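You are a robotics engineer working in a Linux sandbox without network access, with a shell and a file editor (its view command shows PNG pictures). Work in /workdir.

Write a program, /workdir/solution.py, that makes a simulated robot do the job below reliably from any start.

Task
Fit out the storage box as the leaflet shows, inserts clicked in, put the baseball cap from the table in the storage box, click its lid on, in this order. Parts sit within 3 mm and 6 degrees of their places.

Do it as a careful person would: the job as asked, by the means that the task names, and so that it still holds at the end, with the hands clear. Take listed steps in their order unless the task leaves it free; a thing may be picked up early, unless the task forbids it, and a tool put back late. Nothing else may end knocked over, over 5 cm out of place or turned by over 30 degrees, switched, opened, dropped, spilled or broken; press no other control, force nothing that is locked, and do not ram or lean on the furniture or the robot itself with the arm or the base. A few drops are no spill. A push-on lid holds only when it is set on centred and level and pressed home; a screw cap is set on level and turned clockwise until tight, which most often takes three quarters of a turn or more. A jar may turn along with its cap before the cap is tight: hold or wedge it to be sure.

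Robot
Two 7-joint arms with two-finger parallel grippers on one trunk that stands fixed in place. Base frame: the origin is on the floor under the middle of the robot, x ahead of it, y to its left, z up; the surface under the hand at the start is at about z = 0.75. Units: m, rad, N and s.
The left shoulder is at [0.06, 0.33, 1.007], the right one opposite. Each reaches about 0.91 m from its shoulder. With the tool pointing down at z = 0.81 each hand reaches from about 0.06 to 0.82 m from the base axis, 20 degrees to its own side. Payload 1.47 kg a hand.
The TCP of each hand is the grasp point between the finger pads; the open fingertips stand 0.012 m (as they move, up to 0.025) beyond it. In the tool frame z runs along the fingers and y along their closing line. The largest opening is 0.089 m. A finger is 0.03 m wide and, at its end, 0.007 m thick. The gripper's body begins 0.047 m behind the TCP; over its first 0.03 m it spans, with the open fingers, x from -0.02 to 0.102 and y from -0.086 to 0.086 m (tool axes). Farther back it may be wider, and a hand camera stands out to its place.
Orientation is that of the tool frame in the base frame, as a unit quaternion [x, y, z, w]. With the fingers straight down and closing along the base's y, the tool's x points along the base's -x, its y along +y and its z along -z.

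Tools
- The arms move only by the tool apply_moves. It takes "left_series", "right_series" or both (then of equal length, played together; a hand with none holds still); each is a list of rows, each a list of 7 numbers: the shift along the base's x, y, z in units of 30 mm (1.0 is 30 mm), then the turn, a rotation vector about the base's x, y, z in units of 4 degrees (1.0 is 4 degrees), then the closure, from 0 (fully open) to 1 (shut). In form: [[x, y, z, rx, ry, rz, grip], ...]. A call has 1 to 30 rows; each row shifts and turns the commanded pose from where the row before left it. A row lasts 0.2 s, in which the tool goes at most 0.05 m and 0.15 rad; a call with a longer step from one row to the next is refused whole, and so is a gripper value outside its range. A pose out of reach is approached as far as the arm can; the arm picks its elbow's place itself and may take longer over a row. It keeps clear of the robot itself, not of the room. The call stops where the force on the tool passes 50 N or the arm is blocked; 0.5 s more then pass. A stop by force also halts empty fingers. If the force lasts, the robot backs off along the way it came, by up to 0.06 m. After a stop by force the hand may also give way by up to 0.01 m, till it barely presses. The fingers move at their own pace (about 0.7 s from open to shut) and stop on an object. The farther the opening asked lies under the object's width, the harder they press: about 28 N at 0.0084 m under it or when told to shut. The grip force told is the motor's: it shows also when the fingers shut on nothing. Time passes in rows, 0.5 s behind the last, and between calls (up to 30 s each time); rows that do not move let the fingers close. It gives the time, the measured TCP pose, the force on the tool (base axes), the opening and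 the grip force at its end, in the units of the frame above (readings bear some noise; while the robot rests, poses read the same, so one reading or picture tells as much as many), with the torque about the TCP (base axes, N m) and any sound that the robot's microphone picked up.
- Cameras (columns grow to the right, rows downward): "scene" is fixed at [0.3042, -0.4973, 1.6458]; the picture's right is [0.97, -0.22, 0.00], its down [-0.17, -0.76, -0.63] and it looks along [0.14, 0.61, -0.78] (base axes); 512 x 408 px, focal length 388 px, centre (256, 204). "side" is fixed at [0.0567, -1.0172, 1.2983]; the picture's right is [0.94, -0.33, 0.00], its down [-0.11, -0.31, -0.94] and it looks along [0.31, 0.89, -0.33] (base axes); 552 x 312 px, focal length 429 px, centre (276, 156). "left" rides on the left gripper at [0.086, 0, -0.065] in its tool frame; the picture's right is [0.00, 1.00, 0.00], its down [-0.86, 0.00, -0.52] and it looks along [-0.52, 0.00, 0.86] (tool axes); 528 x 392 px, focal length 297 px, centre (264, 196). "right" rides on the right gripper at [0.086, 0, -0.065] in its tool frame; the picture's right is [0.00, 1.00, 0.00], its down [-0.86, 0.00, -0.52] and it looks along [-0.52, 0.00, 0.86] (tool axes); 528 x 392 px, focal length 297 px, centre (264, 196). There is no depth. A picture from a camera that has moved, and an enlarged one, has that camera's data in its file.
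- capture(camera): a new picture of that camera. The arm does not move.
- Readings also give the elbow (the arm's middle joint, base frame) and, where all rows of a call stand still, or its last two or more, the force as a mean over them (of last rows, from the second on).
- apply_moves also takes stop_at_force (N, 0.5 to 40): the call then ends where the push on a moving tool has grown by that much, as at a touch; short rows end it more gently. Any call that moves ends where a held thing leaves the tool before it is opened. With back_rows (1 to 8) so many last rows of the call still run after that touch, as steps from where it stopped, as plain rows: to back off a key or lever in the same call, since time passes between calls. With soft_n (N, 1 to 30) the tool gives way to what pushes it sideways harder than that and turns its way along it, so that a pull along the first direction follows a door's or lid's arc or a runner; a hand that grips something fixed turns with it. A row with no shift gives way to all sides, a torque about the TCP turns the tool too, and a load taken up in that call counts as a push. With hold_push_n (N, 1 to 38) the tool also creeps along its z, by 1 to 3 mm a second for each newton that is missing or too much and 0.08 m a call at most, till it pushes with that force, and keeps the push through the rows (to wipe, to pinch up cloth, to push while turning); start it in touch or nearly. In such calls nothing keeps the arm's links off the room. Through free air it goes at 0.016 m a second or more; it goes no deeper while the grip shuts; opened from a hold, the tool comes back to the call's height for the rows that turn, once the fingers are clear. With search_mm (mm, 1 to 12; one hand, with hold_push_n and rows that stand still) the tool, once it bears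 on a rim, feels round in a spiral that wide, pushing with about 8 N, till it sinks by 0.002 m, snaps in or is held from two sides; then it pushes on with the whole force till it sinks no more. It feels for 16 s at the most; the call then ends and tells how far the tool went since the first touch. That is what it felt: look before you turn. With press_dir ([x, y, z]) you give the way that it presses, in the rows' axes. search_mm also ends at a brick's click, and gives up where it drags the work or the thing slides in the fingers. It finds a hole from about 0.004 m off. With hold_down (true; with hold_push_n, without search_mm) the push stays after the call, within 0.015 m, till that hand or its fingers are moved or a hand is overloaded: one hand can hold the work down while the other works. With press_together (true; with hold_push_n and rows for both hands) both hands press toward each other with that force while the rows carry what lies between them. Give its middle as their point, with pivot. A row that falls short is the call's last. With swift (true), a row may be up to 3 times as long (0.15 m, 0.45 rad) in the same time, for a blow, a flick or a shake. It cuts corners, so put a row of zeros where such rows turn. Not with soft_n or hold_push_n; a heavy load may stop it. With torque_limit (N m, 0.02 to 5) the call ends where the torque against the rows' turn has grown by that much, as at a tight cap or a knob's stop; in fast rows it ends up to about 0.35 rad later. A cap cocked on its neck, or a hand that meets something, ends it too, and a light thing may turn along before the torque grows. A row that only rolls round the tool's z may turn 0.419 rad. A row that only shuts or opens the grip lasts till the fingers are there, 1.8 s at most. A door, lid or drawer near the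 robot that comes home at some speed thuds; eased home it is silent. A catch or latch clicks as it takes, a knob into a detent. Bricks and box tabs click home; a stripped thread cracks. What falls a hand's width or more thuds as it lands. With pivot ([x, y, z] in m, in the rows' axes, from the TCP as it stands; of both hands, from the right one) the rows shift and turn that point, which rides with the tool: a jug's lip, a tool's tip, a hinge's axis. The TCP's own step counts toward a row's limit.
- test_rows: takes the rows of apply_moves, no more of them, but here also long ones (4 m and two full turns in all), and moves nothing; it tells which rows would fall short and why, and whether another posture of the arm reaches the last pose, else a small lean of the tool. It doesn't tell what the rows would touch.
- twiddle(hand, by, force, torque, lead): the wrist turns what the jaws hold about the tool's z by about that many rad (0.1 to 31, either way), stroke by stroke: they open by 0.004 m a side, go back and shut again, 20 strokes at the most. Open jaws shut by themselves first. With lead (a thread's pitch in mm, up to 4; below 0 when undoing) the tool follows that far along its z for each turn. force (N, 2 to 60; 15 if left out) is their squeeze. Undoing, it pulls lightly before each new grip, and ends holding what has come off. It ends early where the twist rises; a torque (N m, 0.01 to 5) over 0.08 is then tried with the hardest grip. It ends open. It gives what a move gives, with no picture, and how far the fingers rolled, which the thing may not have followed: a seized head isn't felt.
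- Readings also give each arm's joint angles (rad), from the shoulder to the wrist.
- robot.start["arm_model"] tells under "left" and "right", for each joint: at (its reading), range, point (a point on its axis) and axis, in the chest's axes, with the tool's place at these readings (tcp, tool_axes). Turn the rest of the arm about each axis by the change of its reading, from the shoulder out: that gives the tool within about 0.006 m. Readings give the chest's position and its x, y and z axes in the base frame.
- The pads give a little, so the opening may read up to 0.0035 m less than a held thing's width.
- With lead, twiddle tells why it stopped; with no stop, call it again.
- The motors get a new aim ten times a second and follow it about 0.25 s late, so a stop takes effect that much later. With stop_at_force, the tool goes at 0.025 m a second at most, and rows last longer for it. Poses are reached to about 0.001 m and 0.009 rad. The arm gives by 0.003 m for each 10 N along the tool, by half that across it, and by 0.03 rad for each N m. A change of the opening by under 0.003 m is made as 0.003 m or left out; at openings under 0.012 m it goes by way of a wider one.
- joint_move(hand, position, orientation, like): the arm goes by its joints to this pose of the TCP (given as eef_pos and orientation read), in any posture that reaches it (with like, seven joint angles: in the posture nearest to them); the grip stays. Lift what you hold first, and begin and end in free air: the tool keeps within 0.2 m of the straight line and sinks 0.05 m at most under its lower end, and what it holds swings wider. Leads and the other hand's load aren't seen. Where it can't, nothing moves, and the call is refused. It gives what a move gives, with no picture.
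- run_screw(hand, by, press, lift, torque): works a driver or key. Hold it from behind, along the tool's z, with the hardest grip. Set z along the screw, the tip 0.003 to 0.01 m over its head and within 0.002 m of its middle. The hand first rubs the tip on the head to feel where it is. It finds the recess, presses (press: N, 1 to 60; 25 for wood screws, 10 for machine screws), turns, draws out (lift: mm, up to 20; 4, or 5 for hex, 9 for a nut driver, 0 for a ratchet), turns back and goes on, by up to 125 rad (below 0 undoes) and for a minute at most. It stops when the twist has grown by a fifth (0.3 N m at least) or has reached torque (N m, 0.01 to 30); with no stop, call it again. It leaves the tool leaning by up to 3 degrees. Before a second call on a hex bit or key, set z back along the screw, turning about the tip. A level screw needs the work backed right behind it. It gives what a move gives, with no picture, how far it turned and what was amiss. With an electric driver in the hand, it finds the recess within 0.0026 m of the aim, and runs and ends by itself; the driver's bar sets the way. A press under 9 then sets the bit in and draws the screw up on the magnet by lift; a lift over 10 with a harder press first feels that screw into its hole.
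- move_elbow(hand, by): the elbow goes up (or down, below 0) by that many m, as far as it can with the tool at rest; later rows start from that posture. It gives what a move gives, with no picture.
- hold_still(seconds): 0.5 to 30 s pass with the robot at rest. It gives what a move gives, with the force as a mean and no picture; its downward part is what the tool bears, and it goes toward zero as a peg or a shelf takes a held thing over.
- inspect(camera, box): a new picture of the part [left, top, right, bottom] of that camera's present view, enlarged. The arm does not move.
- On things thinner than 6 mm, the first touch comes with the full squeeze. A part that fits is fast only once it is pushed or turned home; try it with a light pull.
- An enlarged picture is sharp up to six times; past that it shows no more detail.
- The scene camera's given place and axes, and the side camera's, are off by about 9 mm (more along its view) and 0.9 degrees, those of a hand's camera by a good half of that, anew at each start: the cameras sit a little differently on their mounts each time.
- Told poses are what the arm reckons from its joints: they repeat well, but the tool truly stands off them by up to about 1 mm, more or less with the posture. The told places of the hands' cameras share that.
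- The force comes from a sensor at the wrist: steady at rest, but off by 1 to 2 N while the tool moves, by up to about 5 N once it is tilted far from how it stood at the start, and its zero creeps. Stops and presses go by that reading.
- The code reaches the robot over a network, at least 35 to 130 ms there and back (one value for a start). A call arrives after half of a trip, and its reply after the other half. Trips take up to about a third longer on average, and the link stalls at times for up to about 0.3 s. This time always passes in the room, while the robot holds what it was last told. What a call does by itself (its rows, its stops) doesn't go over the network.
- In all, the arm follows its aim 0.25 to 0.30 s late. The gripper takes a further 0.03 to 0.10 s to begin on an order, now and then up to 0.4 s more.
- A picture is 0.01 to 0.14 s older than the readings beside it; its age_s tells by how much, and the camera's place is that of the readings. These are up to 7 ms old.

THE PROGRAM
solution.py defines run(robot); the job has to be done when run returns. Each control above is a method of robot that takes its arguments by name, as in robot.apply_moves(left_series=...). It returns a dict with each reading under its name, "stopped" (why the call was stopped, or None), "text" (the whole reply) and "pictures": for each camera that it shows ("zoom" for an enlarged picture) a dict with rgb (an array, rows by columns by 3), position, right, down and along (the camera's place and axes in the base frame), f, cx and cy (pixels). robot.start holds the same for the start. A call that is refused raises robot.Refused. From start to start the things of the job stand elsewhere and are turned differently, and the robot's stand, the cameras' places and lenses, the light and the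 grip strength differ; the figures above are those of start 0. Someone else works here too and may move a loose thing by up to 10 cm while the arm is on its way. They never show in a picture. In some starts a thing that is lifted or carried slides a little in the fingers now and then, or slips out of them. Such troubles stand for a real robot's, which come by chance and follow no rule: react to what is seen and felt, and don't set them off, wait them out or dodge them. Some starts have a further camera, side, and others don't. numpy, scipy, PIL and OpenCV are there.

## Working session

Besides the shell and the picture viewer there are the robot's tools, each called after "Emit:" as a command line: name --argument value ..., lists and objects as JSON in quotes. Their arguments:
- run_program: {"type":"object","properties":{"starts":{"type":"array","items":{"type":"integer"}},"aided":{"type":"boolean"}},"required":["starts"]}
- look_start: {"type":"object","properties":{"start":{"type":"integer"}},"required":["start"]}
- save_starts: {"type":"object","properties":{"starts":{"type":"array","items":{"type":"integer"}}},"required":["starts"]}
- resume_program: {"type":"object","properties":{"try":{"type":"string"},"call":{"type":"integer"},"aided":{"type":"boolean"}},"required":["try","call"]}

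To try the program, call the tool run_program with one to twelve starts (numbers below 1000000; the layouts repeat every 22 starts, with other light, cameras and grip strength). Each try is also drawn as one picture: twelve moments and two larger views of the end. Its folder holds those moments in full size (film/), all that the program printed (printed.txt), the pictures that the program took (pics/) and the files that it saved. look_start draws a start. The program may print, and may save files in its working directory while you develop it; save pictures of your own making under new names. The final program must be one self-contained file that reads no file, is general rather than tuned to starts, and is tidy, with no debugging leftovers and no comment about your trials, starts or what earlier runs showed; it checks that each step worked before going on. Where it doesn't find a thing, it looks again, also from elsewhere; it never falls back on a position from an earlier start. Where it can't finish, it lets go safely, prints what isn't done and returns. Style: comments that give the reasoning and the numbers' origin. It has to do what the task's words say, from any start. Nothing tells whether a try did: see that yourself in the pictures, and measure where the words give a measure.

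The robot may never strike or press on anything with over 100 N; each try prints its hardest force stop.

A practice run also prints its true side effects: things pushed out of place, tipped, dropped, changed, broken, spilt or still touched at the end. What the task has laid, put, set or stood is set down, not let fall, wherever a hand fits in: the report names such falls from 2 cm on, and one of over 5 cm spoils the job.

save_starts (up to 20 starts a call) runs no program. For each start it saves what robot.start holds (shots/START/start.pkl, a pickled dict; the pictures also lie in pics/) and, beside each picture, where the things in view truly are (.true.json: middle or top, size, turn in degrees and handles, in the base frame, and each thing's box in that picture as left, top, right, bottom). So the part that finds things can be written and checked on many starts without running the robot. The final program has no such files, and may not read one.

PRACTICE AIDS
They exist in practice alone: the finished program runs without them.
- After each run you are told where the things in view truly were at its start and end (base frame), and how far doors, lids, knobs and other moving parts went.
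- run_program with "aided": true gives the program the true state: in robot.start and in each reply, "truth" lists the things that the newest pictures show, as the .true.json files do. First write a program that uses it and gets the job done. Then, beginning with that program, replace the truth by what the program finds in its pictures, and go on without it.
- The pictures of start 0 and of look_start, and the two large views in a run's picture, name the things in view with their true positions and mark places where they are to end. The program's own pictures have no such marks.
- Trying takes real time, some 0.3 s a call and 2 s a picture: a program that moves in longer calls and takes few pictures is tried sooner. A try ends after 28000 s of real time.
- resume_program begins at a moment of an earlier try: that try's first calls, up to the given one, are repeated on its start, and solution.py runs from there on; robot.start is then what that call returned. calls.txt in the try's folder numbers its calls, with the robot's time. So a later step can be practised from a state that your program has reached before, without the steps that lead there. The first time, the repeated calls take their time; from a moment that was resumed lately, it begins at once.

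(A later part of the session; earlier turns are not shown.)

Emit:
run_program --starts '[100,101,102,103,104,105,106,107,108,109,110,111]'

```text
start 100: the program ran to its end; ended at 946 s after 614 calls; force stops 0; side effects: none; picture: runs/045_start100/film.png
truly, at the start (base frame, m): storage box middle [0.563, 0.208, 0.8], turned -88.0 degrees; crown support middle [0.349, -0.089, 0.779], turned 3.0 degrees; brim rest middle [0.329, -0.372, 0.768], turned 3.0 degrees; cedar ring middle [0.266, -0.303, 0.766], turned -66.0 degrees; drying capsule middle [0.409, -0.406, 0.768], turned 170.0 degrees; cedar ring middle [0.36, -0.296, 0.766], turned -87.0 degrees; drying capsule middle [0.433, -0.33, 0.768], turned 160.0 degrees; baseball cap middle [0.659, -0.054, 0.764], its own corners [[0.522, 0.027, 0.753], [0.524, -0.12, 0.752], [0.738, -0.13, 0.77], [0.734, 0.001, 0.755]], 73% lying open; storage box top [0.563, 0.208, 0.753], turned -88.0 degrees; box lid middle [0.5, 0.52, 0.758], turned -90.0 degrees; cap storage board middle [0.354, -0.171, 0.754], turned -87.0 degrees
truly, at the end (base frame, m): storage box middle [0.58, 0.203, 0.8], turned -89.0 degrees; crown support middle [0.581, 0.203, 0.774], turned -89.0 degrees; brim rest middle [0.483, 0.201, 0.765], turned -89.0 degrees; cedar ring middle [0.673, 0.205, 0.763], turned 9.0 degrees; drying capsule middle [0.631, 0.204, 0.77], turned 153.0 degrees; cedar ring middle [0.589, 0.203, 0.763], turned -35.0 degrees; drying capsule middle [0.545, 0.202, 0.77], turned -96.0 degrees; baseball cap middle [0.593, 0.21, 0.79], its own corners [[0.444, 0.241, 0.769], [0.499, 0.109, 0.755], [0.7, 0.179, 0.792], [0.639, 0.235, 0.756]], 59% lying open; storage box top [0.58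, 0.203, 0.753], turned -89.0 degrees; box lid middle [0.58, 0.203, 0.85], turned -89.0 degrees; cap brush middle [0.509, -0.728, 0.766], turned -62.0 degrees; cap storage leaflet middle [0.881, 0.226, 0.883], turned -89.0 degrees
fitting a drying capsule: the drying capsule doesn't click in this way up
The box is fitted out, the cap is in it and the lid is clicked on.

start 101: the program ran to its end; ended at 896 s after 598 calls; force stops 0; side effects: none; picture: runs/045_start101/film.png
truly, at the start (base frame, m): storage box middle [0.613, 0.258, 0.8], turned -88.0 degrees; crown support middle [0.418, -0.041, 0.779], turned 1.0 degrees; brim rest middle [0.345, -0.329, 0.768], turned 170.0 degrees; cedar ring middle [0.356, -0.236, 0.766], turned -57.0 degrees; drying capsule middle [0.509, -0.342, 0.768], turned 127.0 degrees; cedar ring middle [0.42, -0.248, 0.766], turned -89.0 degrees; drying capsule middle [0.485, -0.286, 0.768], turned -143.0 degrees; baseball cap middle [0.709, -0.004, 0.764], its own corners [[0.572, 0.077, 0.753], [0.574, -0.07, 0.752], [0.788, -0.08, 0.77], [0.784, 0.051, 0.755]], 73% lying open; storage box top [0.613, 0.258, 0.753], turned -88.0 degrees; box lid middle [0.55, 0.57, 0.758], turned -90.0 degrees; cap storage board middle [0.419, -0.123, 0.754], turned -89.0 degrees
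truly, at the end (base frame, m): storage box middle [0.625, 0.253, 0.8], turned -89.0 degrees; crown support middle [0.625, 0.252, 0.774], turned -89.0 degrees; brim rest middle [0.527, 0.251, 0.765], turned 91.0 degrees; cedar ring middle [0.633, 0.253, 0.763], turned -26.0 degrees; drying capsule middle [0.675, 0.254, 0.77], turned -104.0 degrees; cedar ring middle [0.717, 0.255, 0.763], turned -30.0 degrees; drying capsule middle [0.589, 0.252, 0.77], turned 154.0 degrees; baseball cap middle [0.636, 0.261, 0.79], its own corners [[0.486, 0.292, 0.769], [0.541, 0.16, 0.755], [0.743, 0.226, 0.795], [0.68, 0.287, 0.756]], 61% lying open; storage box top [0.625, 0.253, 0.753], turned -89.0 degrees; box lid middle [0.625, 0.253, 0.85], turned -88.0 degrees; cap brush middle [0.559, -0.678, 0.766], turned -62.0 degrees; cap storage leaflet middle [0.919, 0.372, 0.883], turned -90.0 degrees
fitting a drying capsule: the drying capsule doesn't click in this way up
The box is fitted out, the cap is in it and the lid is clicked on.

start 102: the program ran to its end; ended at 851 s after 580 calls; force stops 0; side effects: none; picture: runs/045_start102/film.png
truly, at the start (base frame, m): storage box middle [0.593, 0.257, 0.8], turned -88.0 degrees; crown support middle [0.444, -0.026, 0.779], turned -92.0 degrees; brim rest middle [0.32, -0.249, 0.768], turned -119.0 degrees; cedar ring middle [0.405, -0.262, 0.766], turned 84.0 degrees; drying capsule middle [0.495, -0.241, 0.773], turned -89.0 degrees; cedar ring middle [0.48, -0.166, 0.766], turned -65.0 degrees; drying capsule middle [0.29, -0.404, 0.76], turned 38.0 degrees; baseball cap middle [0.716, -0.001, 0.768], its own corners [[0.577, 0.077, 0.76], [0.582, -0.069, 0.765], [0.795, -0.079, 0.767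], [0.789, 0.053, 0.754]], 73% lying open; storage box top [0.593, 0.257, 0.753], turned -88.0 degrees; box lid middle [0.532, 0.569, 0.758], turned -90.0 degrees; cap storage board middle [0.42, -0.118, 0.754], turned -89.0 degrees
truly, at the end (base frame, m): storage box middle [0.613, 0.253, 0.8], turned -88.0 degrees; crown support middle [0.612, 0.254, 0.774], turned -88.0 degrees; brim rest middle [0.514, 0.251, 0.765], turned -88.0 degrees; cedar ring middle [0.704, 0.257, 0.763], turned 146.0 degrees; drying capsule middle [0.576, 0.253, 0.77], turned -27.0 degrees; cedar ring middle [0.62, 0.254, 0.763], turned 0.0 degrees; drying capsule middle [0.662, 0.255, 0.77], turned 167.0 degrees; baseball cap middle [0.627, 0.259, 0.787], its own corners [[0.476, 0.294, 0.771], [0.526, 0.159, 0.756], [0.732, 0.215, 0.788], [0.666, 0.296, 0.756]], 61% lying open; storage box top [0.613, 0.253, 0.753], turned -88.0 degrees; box lid middle [0.613, 0.253, 0.85], turned -88.0 degrees; cap brush middle [0.559, -0.678, 0.766], turned -62.0 degrees; cap storage leaflet middle [0.913, 0.308, 0.883], turned -90.0 degrees; lint roller roll middle [0.572, -0.857, 0.776], turned to 0.0 degrees (shut 0.0, open 360.0)
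truly, parts that move: lint roller roll turns from 0 (shut) to 360 (open) degrees: 0 at the start, 0 to 0 on the way, 0 at the end
fitting a drying capsule: the drying capsule doesn't click in this way up
The box is fitted out, the cap is in it and the lid is clicked on.

start 103: the program ran to its end; ended at 765 s after 482 calls; force stops 0; side effects: none; picture: runs/045_start103/film.png
truly, at the start (base frame, m): storage box middle [0.613, 0.308, 0.8], turned -88.0 degrees; crown support middle [0.366, 0.017, 0.779], turned 1.0 degrees; brim rest middle [0.346, -0.323, 0.768], turned 145.0 degrees; cedar ring middle [0.472, -0.308, 0.766], turned -108.0 degrees; drying capsule middle [0.384, -0.219, 0.768], turned -176.0 degrees; cedar ring middle [0.323, -0.183, 0.766], turned 173.0 degrees; drying capsule middle [0.537, -0.171, 0.76], turned -18.0 degrees; baseball cap middle [0.709, 0.046, 0.764], its own corners [[0.572, 0.127, 0.753], [0.574, -0.02, 0.752], [0.788, -0.03, 0.77], [0.784, 0.101, 0.755]], 73% lying open; storage box top [0.613, 0.308, 0.753], turned -88.0 degrees; box lid middle [0.55, 0.62, 0.758], turned -90.0 degrees; cap storage board middle [0.415, -0.085, 0.754], turned -90.0 degrees
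truly, at the end (base frame, m): storage box middle [0.63, 0.302, 0.8], turned -88.0 degrees; crown support middle [0.631, 0.303, 0.774], turned -88.0 degrees; brim rest middle [0.532, 0.3, 0.765], turned 92.0 degrees; cedar ring middle [0.723, 0.306, 0.763], turned -46.0 degrees; drying capsule middle [0.681, 0.304, 0.77], turned -104.0 degrees; cedar ring middle [0.639, 0.303, 0.763], turned -126.0 degrees; drying capsule middle [0.595, 0.302, 0.77], turned -91.0 degrees; baseball cap middle [0.642, 0.312, 0.789], its own corners [[0.492, 0.34, 0.77], [0.548, 0.208, 0.755], [0.748, 0.278, 0.795], [0.686, 0.336, 0.756]], 61% lying open; storage box top [0.63, 0.302, 0.753], turned -88.0 degrees; box lid middle [0.63, 0.302, 0.85], turned -88.0 degrees; cap brush middle [0.559, -0.628, 0.766], turned -62.0 degrees; cap storage leaflet middle [0.919, 0.325, 0.883], turned -92.0 degrees; lint roller roll middle [0.572, -0.807, 0.776], turned to 0.0 degrees (shut 0.0, open 360.0); lint roller middle [0.565, -0.858, 0.776], turned 82.0 degrees
truly, parts that move: lint roller roll turns from 0 (shut) to 360 (open) degrees: 0 at the start, 0 to 0 on the way, 0 at the end
The box is fitted out, the cap is in it and the lid is clicked on.

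start 104: the program ran to its end; ended at 968 s after 611 calls; force stops 0; side effects: none; picture: runs/045_start104/film.png
truly, at the start (base frame, m): storage box middle [0.619, 0.403, 0.8], turned -85.0 degrees; crown support middle [0.547, 0.078, 0.78], turned -97.0 degrees; brim rest middle [0.432, -0.236, 0.766], turned -32.0 degrees; cedar ring middle [0.371, -0.118, 0.766], turned 53.0 degrees; drying capsule middle [0.421, -0.16, 0.768], turned 89.0 degrees; cedar ring middle [0.462, -0.11, 0.766], turned -90.0 degrees; drying capsule middle [0.548, -0.105, 0.768], turned 78.0 degrees; baseball cap middle [0.766, 0.145, 0.774], its own corners [[0.627, 0.222, 0.769], [0.632, 0.078, 0.788], [0.842, 0.069, 0.756], [0.839, 0.2, 0.752]], 71% lying open; storage box top [0.619, 0.403, 0.753], turned -85.0 degrees; box lid middle [0.538, 0.71, 0.758], turned -87.0 degrees; cap storage board middle [0.461, 0.015, 0.754], turned -90.0 degrees
truly, at the end (base frame, m): storage box middle [0.637, 0.398, 0.8], turned -85.0 degrees; crown support middle [0.637, 0.398, 0.774], turned -84.0 degrees; brim rest middle [0.539, 0.389, 0.765], turned -84.0 degrees; cedar ring middle [0.728, 0.407, 0.763], turned 115.0 degrees; drying capsule middle [0.687, 0.403, 0.77], turned -142.0 degrees; cedar ring middle [0.645, 0.399, 0.763], turned 5.0 degrees; drying capsule middle [0.601, 0.395, 0.77], turned -117.0 degrees; baseball cap middle [0.649, 0.407, 0.788], its own corners [[0.497, 0.426, 0.77], [0.562, 0.299, 0.755], [0.759, 0.379, 0.794], [0.69, 0.436, 0.756]], 60% lying open; storage box top [0.637, 0.398, 0.753], turned -85.0 degrees; box lid middle [0.637, 0.398, 0.85], turned -84.0 degrees; cap brush middle [0.609, -0.528, 0.766], turned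 -62.0 degrees; cap storage leaflet middle [0.952, 0.54, 0.883], turned -89.0 degrees
truly, parts that move: lint roller roll turns from 0 (shut) to 360 (open) degrees: 0 at the start, 0 to 0 on the way, 0 at the end
fitting a drying capsule: the drying capsule doesn't click in this way up
The box is fitted out, the cap is in it and the lid is clicked on.

start 105: the program ran to its end; ended at 1065 s after 701 calls; force stops 0; side effects: none; picture: runs/045_start105/film.png
truly, at the start (base frame, m): storage box middle [0.604, 0.359, 0.8], turned -88.0 degrees; crown support middle [0.457, 0.112, 0.779], turned 88.0 degrees; brim rest middle [0.322, -0.21, 0.768], turned -45.0 degrees; cedar ring middle [0.469, -0.139, 0.766], turned 180.0 degrees; drying capsule middle [0.541, -0.116, 0.76], turned 22.0 degrees; cedar ring middle [0.41, -0.146, 0.766], turned -157.0 degrees; drying capsule middle [0.505, -0.238, 0.768], turned -139.0 degrees; baseball cap middle [0.711, 0.096, 0.768], its own corners [[0.573, 0.176, 0.767], [0.576, 0.029, 0.765], [0.79, 0.02, 0.764], [0.785, 0.151, 0.754]], 72% lying open; storage box top [0.604, 0.359, 0.753], turned -88.0 degrees; box lid middle [0.541, 0.671, 0.758], turned -90.0 degrees; cap storage board middle [0.419, -0.021, 0.754], turned -90.0 degrees
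truly, at the end (base frame, m): storage box middle [0.62, 0.358, 0.8], turned -89.0 degrees; crown support middle [0.62, 0.358, 0.774], turned -89.0 degrees; brim rest middle [0.522, 0.356, 0.765], turned -89.0 degrees; cedar ring middle [0.628, 0.358, 0.763], turned -164.0 degrees; cedar ring middle [0.712, 0.36, 0.763], turned -95.0 degrees; baseball cap middle [0.632, 0.365, 0.79], its own corners [[0.483, 0.394, 0.77], [0.543, 0.264, 0.756], [0.727, 0.324, 0.77], [0.676, 0.394, 0.756]], 56% lying open; box lid middle [0.62, 0.358, 0.85], turned -88.0 degrees; cap brush middle [0.559, -0.578, 0.766], turned -62.0 degrees; lint roller roll middle [0.572, -0.757, 0.776], turned to 0.0 degrees (shut 0.0, open 360.0); cap storage leaflet middle [0.917, 0.444, 0.883], turned -89.0 degrees; lint roller middle [0.565, -0.808, 0.776], turned 82.0 degrees
truly, parts that move: lint roller roll turns from 0 (shut) to 360 (open) degrees: 0 at the start, 0 to 0 on the way, 0 at the end
fitting a drying capsule: the drying capsule doesn't click in this way up
fitting a drying capsule: the drying capsule doesn't click in this way up
The box is fitted out, the cap is in it and the lid is clicked on.

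start 106: the program ran to its end; ended at 1501 s after 878 calls; force stops 2, the hardest at 59 N; side effects: none; picture: runs/045_start106/film.png
truly, at the start (base frame, m): storage box middle [0.625, 0.391, 0.8], turned -89.0 degrees; crown support middle [0.528, 0.126, 0.778], turned 75.0 degrees; brim rest middle [0.371, -0.211, 0.768], turned -143.0 degrees; cedar ring middle [0.31, 0.109, 0.764], turned 97.0 degrees; drying capsule middle [0.477, -0.065, 0.768], turned -113.0 degrees; cedar ring middle [0.523, -0.222, 0.764], turned -162.0 degrees; drying capsule middle [0.329, -0.039, 0.768], turned 86.0 degrees; baseball cap middle [0.713, 0.145, 0.769], its own corners [[0.576, 0.223, 0.754], [0.576, 0.078, 0.768], [0.791, 0.069, 0.76], [0.788, 0.199, 0.752]], 73% lying open; storage box top [0.625, 0.391, 0.753], turned -89.0 degrees; box lid middle [0.568, 0.704, 0.758], turned -91.0 degrees; cap storage board middle [0.415, 0.015, 0.754], turned -90.0 degrees
truly, at the end (base frame, m): storage box middle [0.516, 0.446, 0.8], turned -79.0 degrees; crown support middle [0.516, 0.449, 0.774], turned -78.0 degrees; brim rest middle [0.421, 0.428, 0.765], turned -77.0 degrees; cedar ring middle [0.524, 0.451, 0.763], turned 61.0 degrees; drying capsule middle [0.565, 0.459, 0.77], turned 171.0 degrees; cedar ring middle [0.606, 0.468, 0.763], turned 157.0 degrees; drying capsule middle [0.481, 0.441, 0.77], turned -106.0 degrees; baseball cap middle [0.567, 0.395, 0.8], its own corners [[0.618, 0.465, 0.829], [0.484, 0.433, 0.813], [0.505, 0.425, 0.816], [0.624, 0.371, 0.835]], 31% lying open; storage box top [0.516, 0.446, 0.753], turned -79.0 degrees; box lid middle [0.493, 0.257, 0.816], turned -92.0 degrees; cap brush middle [0.559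, -0.528, 0.766], turned -62.0 degrees; lint roller roll middle [0.572, -0.707, 0.776], turned to 0.0 degrees (shut 0.0, open 360.0); lint roller middle [0.565, -0.758, 0.776], turned 82.0 degrees
truly, parts that move: lint roller roll turns from 0 (shut) to 360 (open) degrees: 0 at the start, 0 to 0 on the way, 0 at the end
fitting a drying capsule: the drying capsule doesn't click in this way up
putting in the cap: what the left hand held has slipped out
putting in the cap: the left hand stopped 30 mm short (stopped in row 4 (left hand): the force on the tool passed its limit at 59 N (the readings are from after the stop); the commanded pose is now the measured one)
putting in the cap, letting go: what the left hand held has slipped out
clicking the lid on: the left hand stopped 46 mm short (stopped in row 2 (left hand): the force on the tool changed by as much as was asked; the commanded pose now lies on the row's line, as far along as the tool got)
clicking the lid on: the lid is nowhere to be seen
clicking the lid on: the lid is nowhere to be seen
clicking the lid on: the lid is nowhere to be seen
clicking the lid on: the lid is nowhere to be seen
Not done: clicking the lid on

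start 107: the program ran to its end; ended at 984 s after 661 calls; force stops 0; side effects: none; picture: runs/045_start107/film.png
truly, at the start (base frame, m): storage box middle [0.663, 0.258, 0.8], turned -88.0 degrees; crown support middle [0.497, -0.036, 0.779], turned -2.0 degrees; brim rest middle [0.389, -0.367, 0.768], turned 24.0 degrees; cedar ring middle [0.395, -0.26, 0.766], turned -90.0 degrees; drying capsule middle [0.344, -0.151, 0.76], turned 163.0 degrees; cedar ring middle [0.448, -0.261, 0.766], turned -3.0 degrees; drying capsule middle [0.65, -0.351, 0.76], turned -25.0 degrees; baseball cap middle [0.759, -0.004, 0.764], its own corners [[0.622, 0.077, 0.753], [0.624, -0.07, 0.752], [0.838, -0.08, 0.77], [0.834, 0.051, 0.755]], 73% lying open; storage box top [0.663, 0.258, 0.753], turned -88.0 degrees; box lid middle [0.6, 0.57, 0.758], turned -90.0 degrees; cap storage board middle [0.465, -0.135, 0.754], turned -90.0 degrees
truly, at the end (base frame, m): storage box middle [0.676, 0.266, 0.8], turned -88.0 degrees; crown support middle [0.676, 0.266, 0.774], turned -88.0 degrees; brim rest middle [0.578, 0.263, 0.765], turned -88.0 degrees; cedar ring middle [0.684, 0.266, 0.763], turned -71.0 degrees; drying capsule middle [0.64, 0.264, 0.77], turned -37.0 degrees; cedar ring middle [0.768, 0.269, 0.763], turned 59.0 degrees; drying capsule middle [0.726, 0.267, 0.77], turned 43.0 degrees; baseball cap middle [0.686, 0.275, 0.789], its own corners [[0.536, 0.301, 0.769], [0.594, 0.171, 0.755], [0.791, 0.243, 0.794], [0.73, 0.3, 0.756]], 60% lying open; storage box top [0.676, 0.266, 0.753], turned -88.0 degrees; box lid middle [0.676, 0.266, 0.85], turned -88.0 degrees; cap brush middle [0.609, -0.678, 0.766], turned -62.0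 degrees; cap storage leaflet middle [0.983, 0.416, 0.883], turned -89.0 degrees
fitting a drying capsule: the drying capsule doesn't click in this way up
The box is fitted out, the cap is in it and the lid is clicked on.

start 108: the program ran to its end; ended at 876 s after 563 calls; force stops 0; side effects: none; picture: runs/045_start108/film.png
truly, at the start (base frame, m): storage box middle [0.55, 0.397, 0.8], turned -89.0 degrees; crown support middle [0.44, 0.047, 0.779], turned 92.0 degrees; brim rest middle [0.352, -0.222, 0.768], turned -22.0 degrees; cedar ring middle [0.424, 0.212, 0.766], turned 89.0 degrees; drying capsule middle [0.448, -0.105, 0.773], turned -84.0 degrees; cedar ring middle [0.38, -0.126, 0.766], turned 58.0 degrees; drying capsule middle [0.203, -0.095, 0.76], turned -180.0 degrees; baseball cap middle [0.661, 0.148, 0.767], its own corners [[0.526, 0.231, 0.753], [0.524, 0.084, 0.762], [0.739, 0.071, 0.766], [0.737, 0.201, 0.753]], 72% lying open; storage box top [0.55, 0.397, 0.753], turned -89.0 degrees; box lid middle [0.491, 0.71, 0.758], turned -91.0 degrees; cap storage board middle [0.364, 0.013, 0.754], turned -84.0 degrees
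truly, at the end (base frame, m): storage box middle [0.565, 0.455, 0.8], turned -92.0 degrees; crown support middle [0.568, 0.45, 0.774], turned -92.0 degrees; brim rest middle [0.47, 0.453, 0.765], turned -92.0 degrees; cedar ring middle [0.576, 0.45, 0.763], turned 105.0 degrees; drying capsule middle [0.618, 0.449, 0.77], turned -42.0 degrees; cedar ring middle [0.66, 0.448, 0.763], turned 128.0 degrees; drying capsule middle [0.532, 0.451, 0.77], turned -142.0 degrees; baseball cap middle [0.57, 0.472, 0.796], its own corners [[0.667, 0.409, 0.757], [0.687, 0.539, 0.809], [0.592, 0.471, 0.768], [0.494, 0.464, 0.756]], 48% lying open; storage box top [0.565, 0.455, 0.753], turned -92.0 degrees; box lid middle [0.565, 0.455, 0.85], turned -91.0 degrees; cap brush middle [0.509, -0.528, 0.766], turned -62.0 degrees; lint roller roll middle [0.522, -0.707, 0.776], turned to 0.0 degrees (shut 0.0, open 360.0); lint roller middle [0.515, -0.758, 0.776], turned 82.0 degrees; cap storage leaflet middle [0.857, 0.436, 0.883], turned -93.0 degrees; sponge middle [0.69, -0.585, 0.766]
truly, parts that move: lint roller roll turns from 0 (shut) to 360 (open) degrees: 0 at the start, 0 to 0 on the way, 0 at the end
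laying in the crown support: the left hand stopped 79 mm short (stopped in row 6 (left hand): the force on the tool changed by as much as was asked; the commanded pose now lies on the row's line, as far along as the tool got)
fitting a cedar ring: the cedar ring is no longer where it was
putting in the cap: the cap is not all inside the box
putting in the cap: the cap is not all inside the box
The box is fitted out, the cap is in it and the lid is clicked on.

start 109: the program ran to its end; ended at 748 s after 485 calls; force stops 0; side effects: none; picture: runs/045_start109/film.png
truly, at the start (base frame, m): storage box middle [0.663, 0.408, 0.8], turned -88.0 degrees; crown support middle [0.557, 0.102, 0.779], turned 45.0 degrees; brim rest middle [0.359, -0.224, 0.765], turned -86.0 degrees; cedar ring middle [0.365, -0.122, 0.764], turned 54.0 degrees; drying capsule middle [0.544, -0.115, 0.773], turned -92.0 degrees; cedar ring middle [0.492, -0.134, 0.766], turned -140.0 degrees; drying capsule middle [0.552, -0.182, 0.768], turned 169.0 degrees; baseball cap middle [0.761, 0.147, 0.767], its own corners [[0.624, 0.227, 0.753], [0.625, 0.08, 0.762], [0.839, 0.072, 0.769], [0.836, 0.202, 0.754]], 73% lying open; storage box top [0.663, 0.408, 0.753], turned -88.0 degrees; box lid middle [0.6, 0.72, 0.758], turned -90.0 degrees; cap storage board middle [0.476, 0.013, 0.754], turned -92.0 degrees
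truly, at the end (base frame, m): storage box middle [0.676, 0.403, 0.8], turned -88.0 degrees; crown support middle [0.677, 0.402, 0.774], turned -88.0 degrees; brim rest middle [0.578, 0.399, 0.765], turned -88.0 degrees; cedar ring middle [0.685, 0.403, 0.763], turned 61.0 degrees; drying capsule middle [0.641, 0.401, 0.77], turned -31.0 degrees; cedar ring middle [0.769, 0.405, 0.763], turned -141.0 degrees; drying capsule middle [0.727, 0.404, 0.77], turned 159.0 degrees; baseball cap middle [0.687, 0.41, 0.79], its own corners [[0.538, 0.44, 0.769], [0.593, 0.309, 0.755], [0.793, 0.381, 0.791], [0.734, 0.434, 0.756]], 58% lying open; storage box top [0.676, 0.403, 0.753], turned -88.0 degrees; box lid middle [0.676, 0.403, 0.85], turned -88.0 degrees; cap brush middle [0.609, -0.528, 0.766], turned -62.0 degrees; cap storage leaflet middle [0.971, 0.403, 0.883], turned -90.0 degrees; lint roller roll middle [0.622, -0.707, 0.776], turned to 0.0 degrees (shut 0.0, open 360.0); lint roller middle [0.615, -0.758, 0.776], turned 82.0 degrees
truly, parts that move: lint roller roll turns from 0 (shut) to 360 (open) degrees: 0 at the start, 0 to 0 on the way, 0 at the end
The box is fitted out, the cap is in it and the lid is clicked on.

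start 110: the simulator could not run this start; take another

start 111: the program ran to its end; ended at 988 s after 636 calls; force stops 0; side effects: none; picture: runs/045_start111/film.png
truly, at the start (base frame, m): storage box middle [0.663, 0.208, 0.8], turned -88.0 degrees; crown support middle [0.536, -0.069, 0.779], turned 111.0 degrees; brim rest middle [0.441, -0.383, 0.768], turned -176.0 degrees; cedar ring middle [0.405, -0.318, 0.766], turned -72.0 degrees; drying capsule middle [0.543, -0.332, 0.768], turned 6.0 degrees; cedar ring middle [0.461, -0.297, 0.766], turned -91.0 degrees; drying capsule middle [0.579, -0.361, 0.76], turned 8.0 degrees; baseball cap middle [0.761, -0.054, 0.771], its own corners [[0.623, 0.027, 0.768], [0.624, -0.12, 0.764], [0.839, -0.131, 0.764], [0.835, 0.0, 0.753]], 72% lying open; storage box top [0.663, 0.208, 0.753], turned -88.0 degrees; box lid middle [0.6, 0.52, 0.758], turned -90.0 degrees; cap storage board middle [0.464, -0.172, 0.754], turned -91.0 degrees
truly, at the end (base frame, m): storage box middle [0.68, 0.202, 0.8], turned -88.0 degrees; crown support middle [0.679, 0.202, 0.774], turned -88.0 degrees; brim rest middle [0.581, 0.199, 0.765], turned 92.0 degrees; cedar ring middle [0.771, 0.206, 0.763], turned -9.0 degrees; drying capsule middle [0.643, 0.201, 0.77], turned -179.0 degrees; cedar ring middle [0.687, 0.203, 0.763], turned -72.0 degrees; drying capsule middle [0.729, 0.204, 0.77], turned 172.0 degrees; baseball cap middle [0.691, 0.211, 0.788], its own corners [[0.54, 0.239, 0.77], [0.597, 0.108, 0.756], [0.798, 0.177, 0.795], [0.734, 0.237, 0.756]], 60% lying open; storage box top [0.68, 0.202, 0.753], turned -88.0 degrees; box lid middle [0.68, 0.202, 0.85], turned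 -89.0 degrees; cap storage leaflet middle [0.98, 0.278, 0.883], turned -92.0 degrees; cap brush middle [0.609, -0.728, 0.766], turned -62.0 degrees
fitting a drying capsule: the drying capsule doesn't click in this way up
The box is fitted out, the cap is in it and the lid is clicked on.
```

```bash
cd /workdir; ls runs/045_start106 runs/045_start106/film; ls runs/045_start106/pics | grep png | tail -42 | tr '\n' ' '; echo; ls runs/045_start108/pics | grep png | tr '\n' ' '
```

```text
runs/045_start106:
calls.txt
film
film.png
pics
printed.txt
solution.py

runs/045_start106/film:
00_0s.png
01_52s.png
02_92s.png
03_156s.png
04_246s.png
05_384s.png
06_525s.png
07_722s.png
08_891s.png
09_1099s.png
10_1285s.png
11_1501s.png
806_left.png 809_left.png 812_left.png 818_left.png 822_left.png 825_left.png 827_left.png 830_left.png 833_left.png 836_left.png 839_left.png 842_left.png 845_left.png 848_left.png 852_left.png 855_left.png 861_left.png 864_left.png 867_left.png 869_left.png 872_left.png 875_left.png 878_left.png 882_left.png 885_left.png 888_left.png 891_left.png 894_left.png 897_left.png 903_left.png 906_left.png 909_left.png 912_left.png 915_left.png 918_left.png 921_left.png 924_left.png 927_left.png 930_left.png 933_left.png 936_left.png 939_left.png 
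000_left.png 000_right.png 000_scene.png 000_side.png 006_right.png 009_right.png 015_left.png 019_left.png 023_left.png 027_left.png 030_left.png 036_left.png 047_left.png 068_left.png 071_left.png 075_left.png 078_left.png 082_left.png 087_left.png 098_left.png 114_left.png 117_left.png 121_left.png 124_left.png 130_left.png 140_left.png 143_left.png 173_left.png 178_left.png 188_left.png 190_left.png 221_left.png 226_left.png 233_left.png 236_left.png 241_left.png 244_left.png 254_left.png 256_left.png 287_left.png 294_right.png 312_right.png 319_left.png 329_left.png 331_left.png 363_left.png 368_left.png 376_left.png 379_left.png 413_left.png 414_left.png 416_left.png 420_left.png 436_left.png 437_left.png 440_left.png 444_left.png 466_left.png 471_left.png 473_left.png 475_left.png 479_left.png 499_left.png 504_left.png 507_left.png 510_left.png 515_left.png 532_left.png 536_left.png 539_left.png 540_left.png 558_left.png 559_left.png 584_left.png 598_left.png 
```

View /workdir/runs/045_start106/film.png

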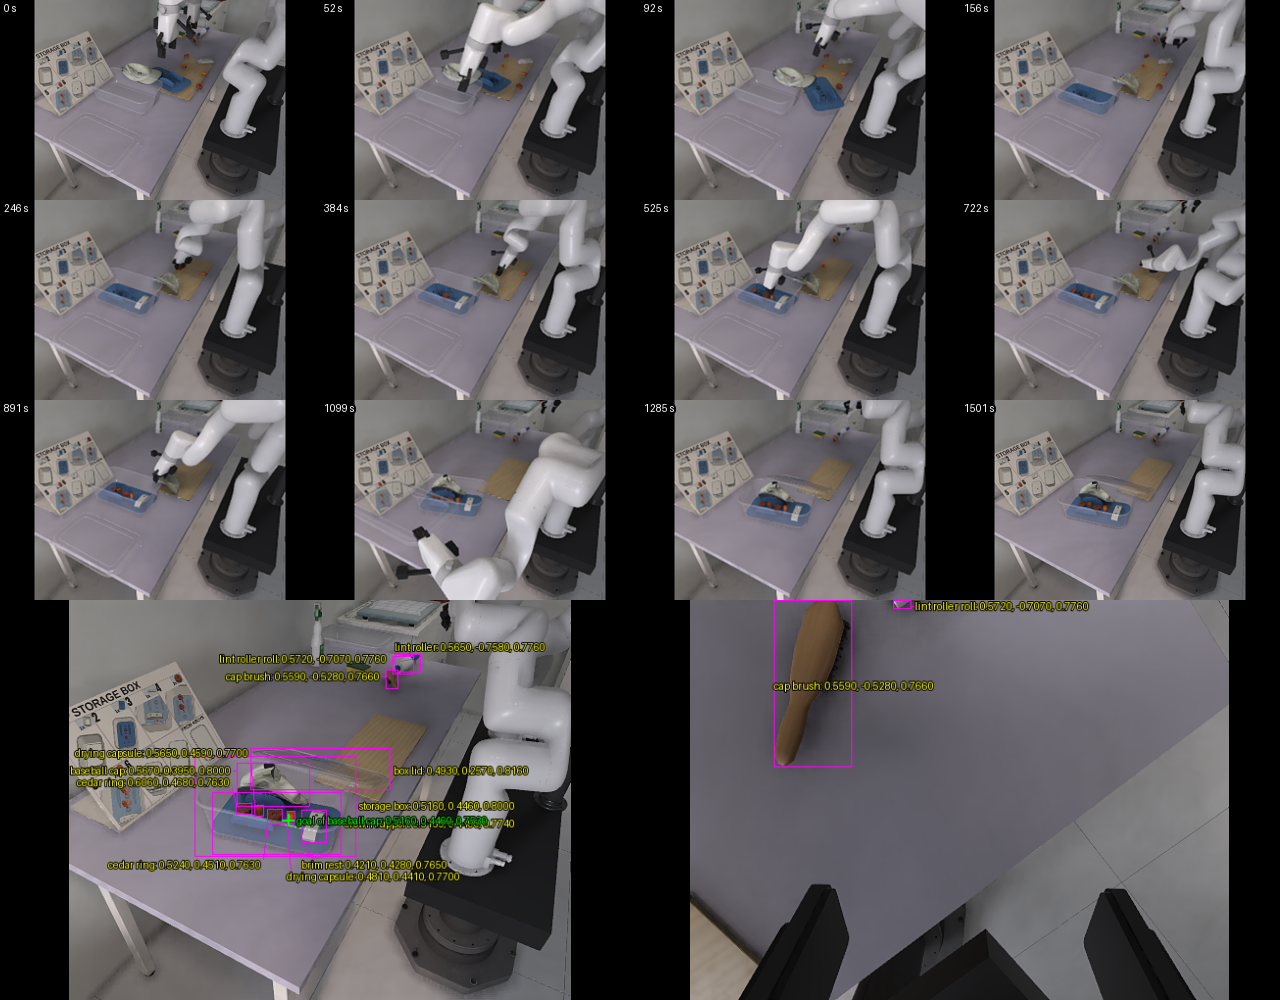

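View /workdir/runs/045_start108/film.png

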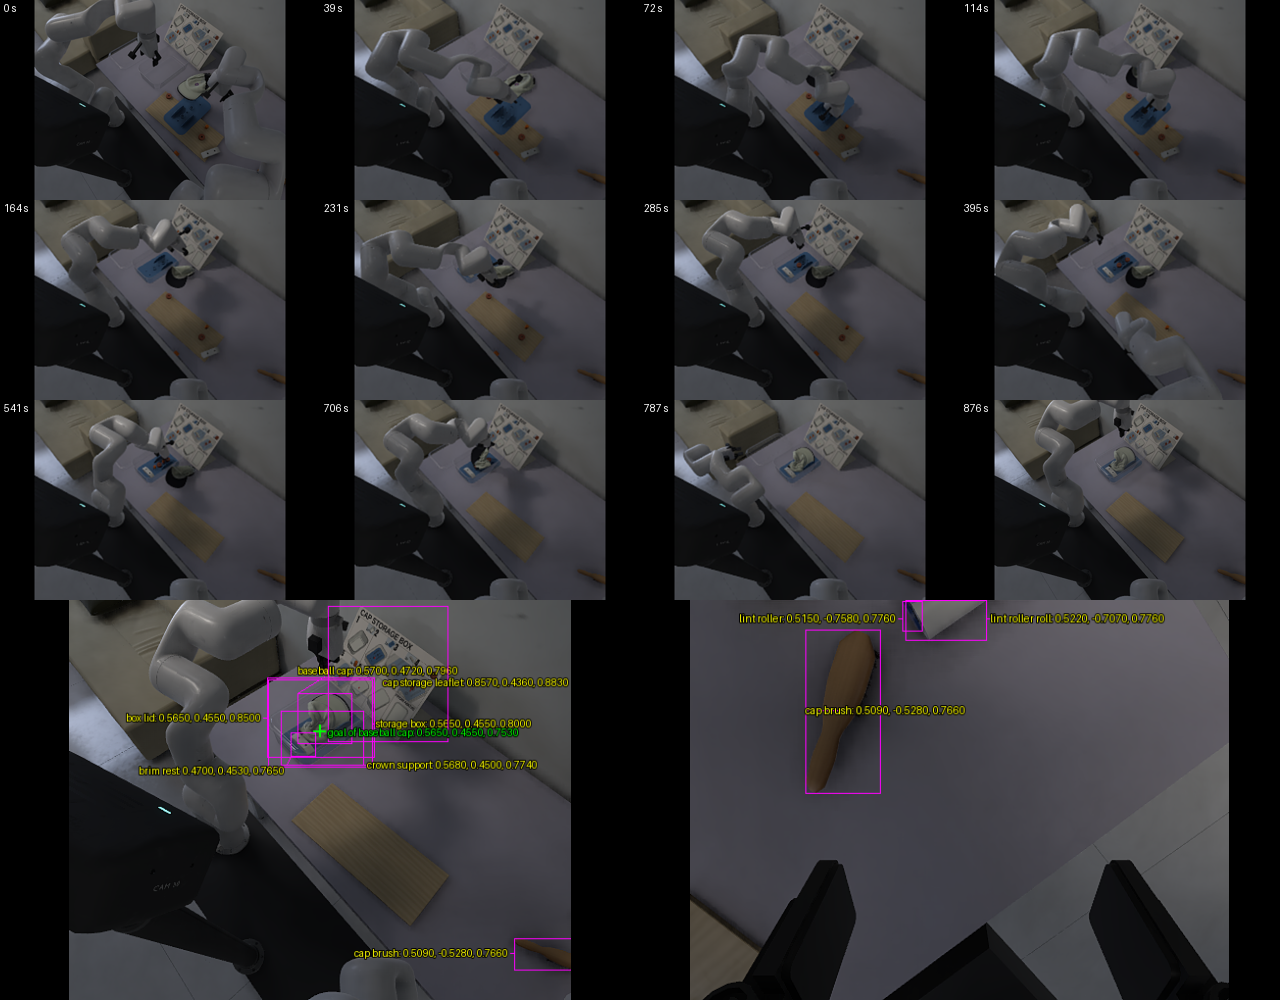

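```bash
cd /workdir; wc -l src/*; ls runs | tail -30
```

```text
   442 src/a_base.py
   402 src/b_find.py
   301 src/c_arm.py
   398 src/d_plan.py
   726 src/e_job.py
  2269 total
041_start41
041_start43
041_start44
041_start45
041_start47
042_start49
042_start50
042_start53
042_start54
042_start55
042_start56
042_start57
042_start59
042_start61
042_start63
042_start64
042_start65
043_start53
044_start53
045_start100
045_start101
045_start102
045_start103
045_start104
045_start105
045_start106
045_start107
045_start108
045_start109
045_start111
```

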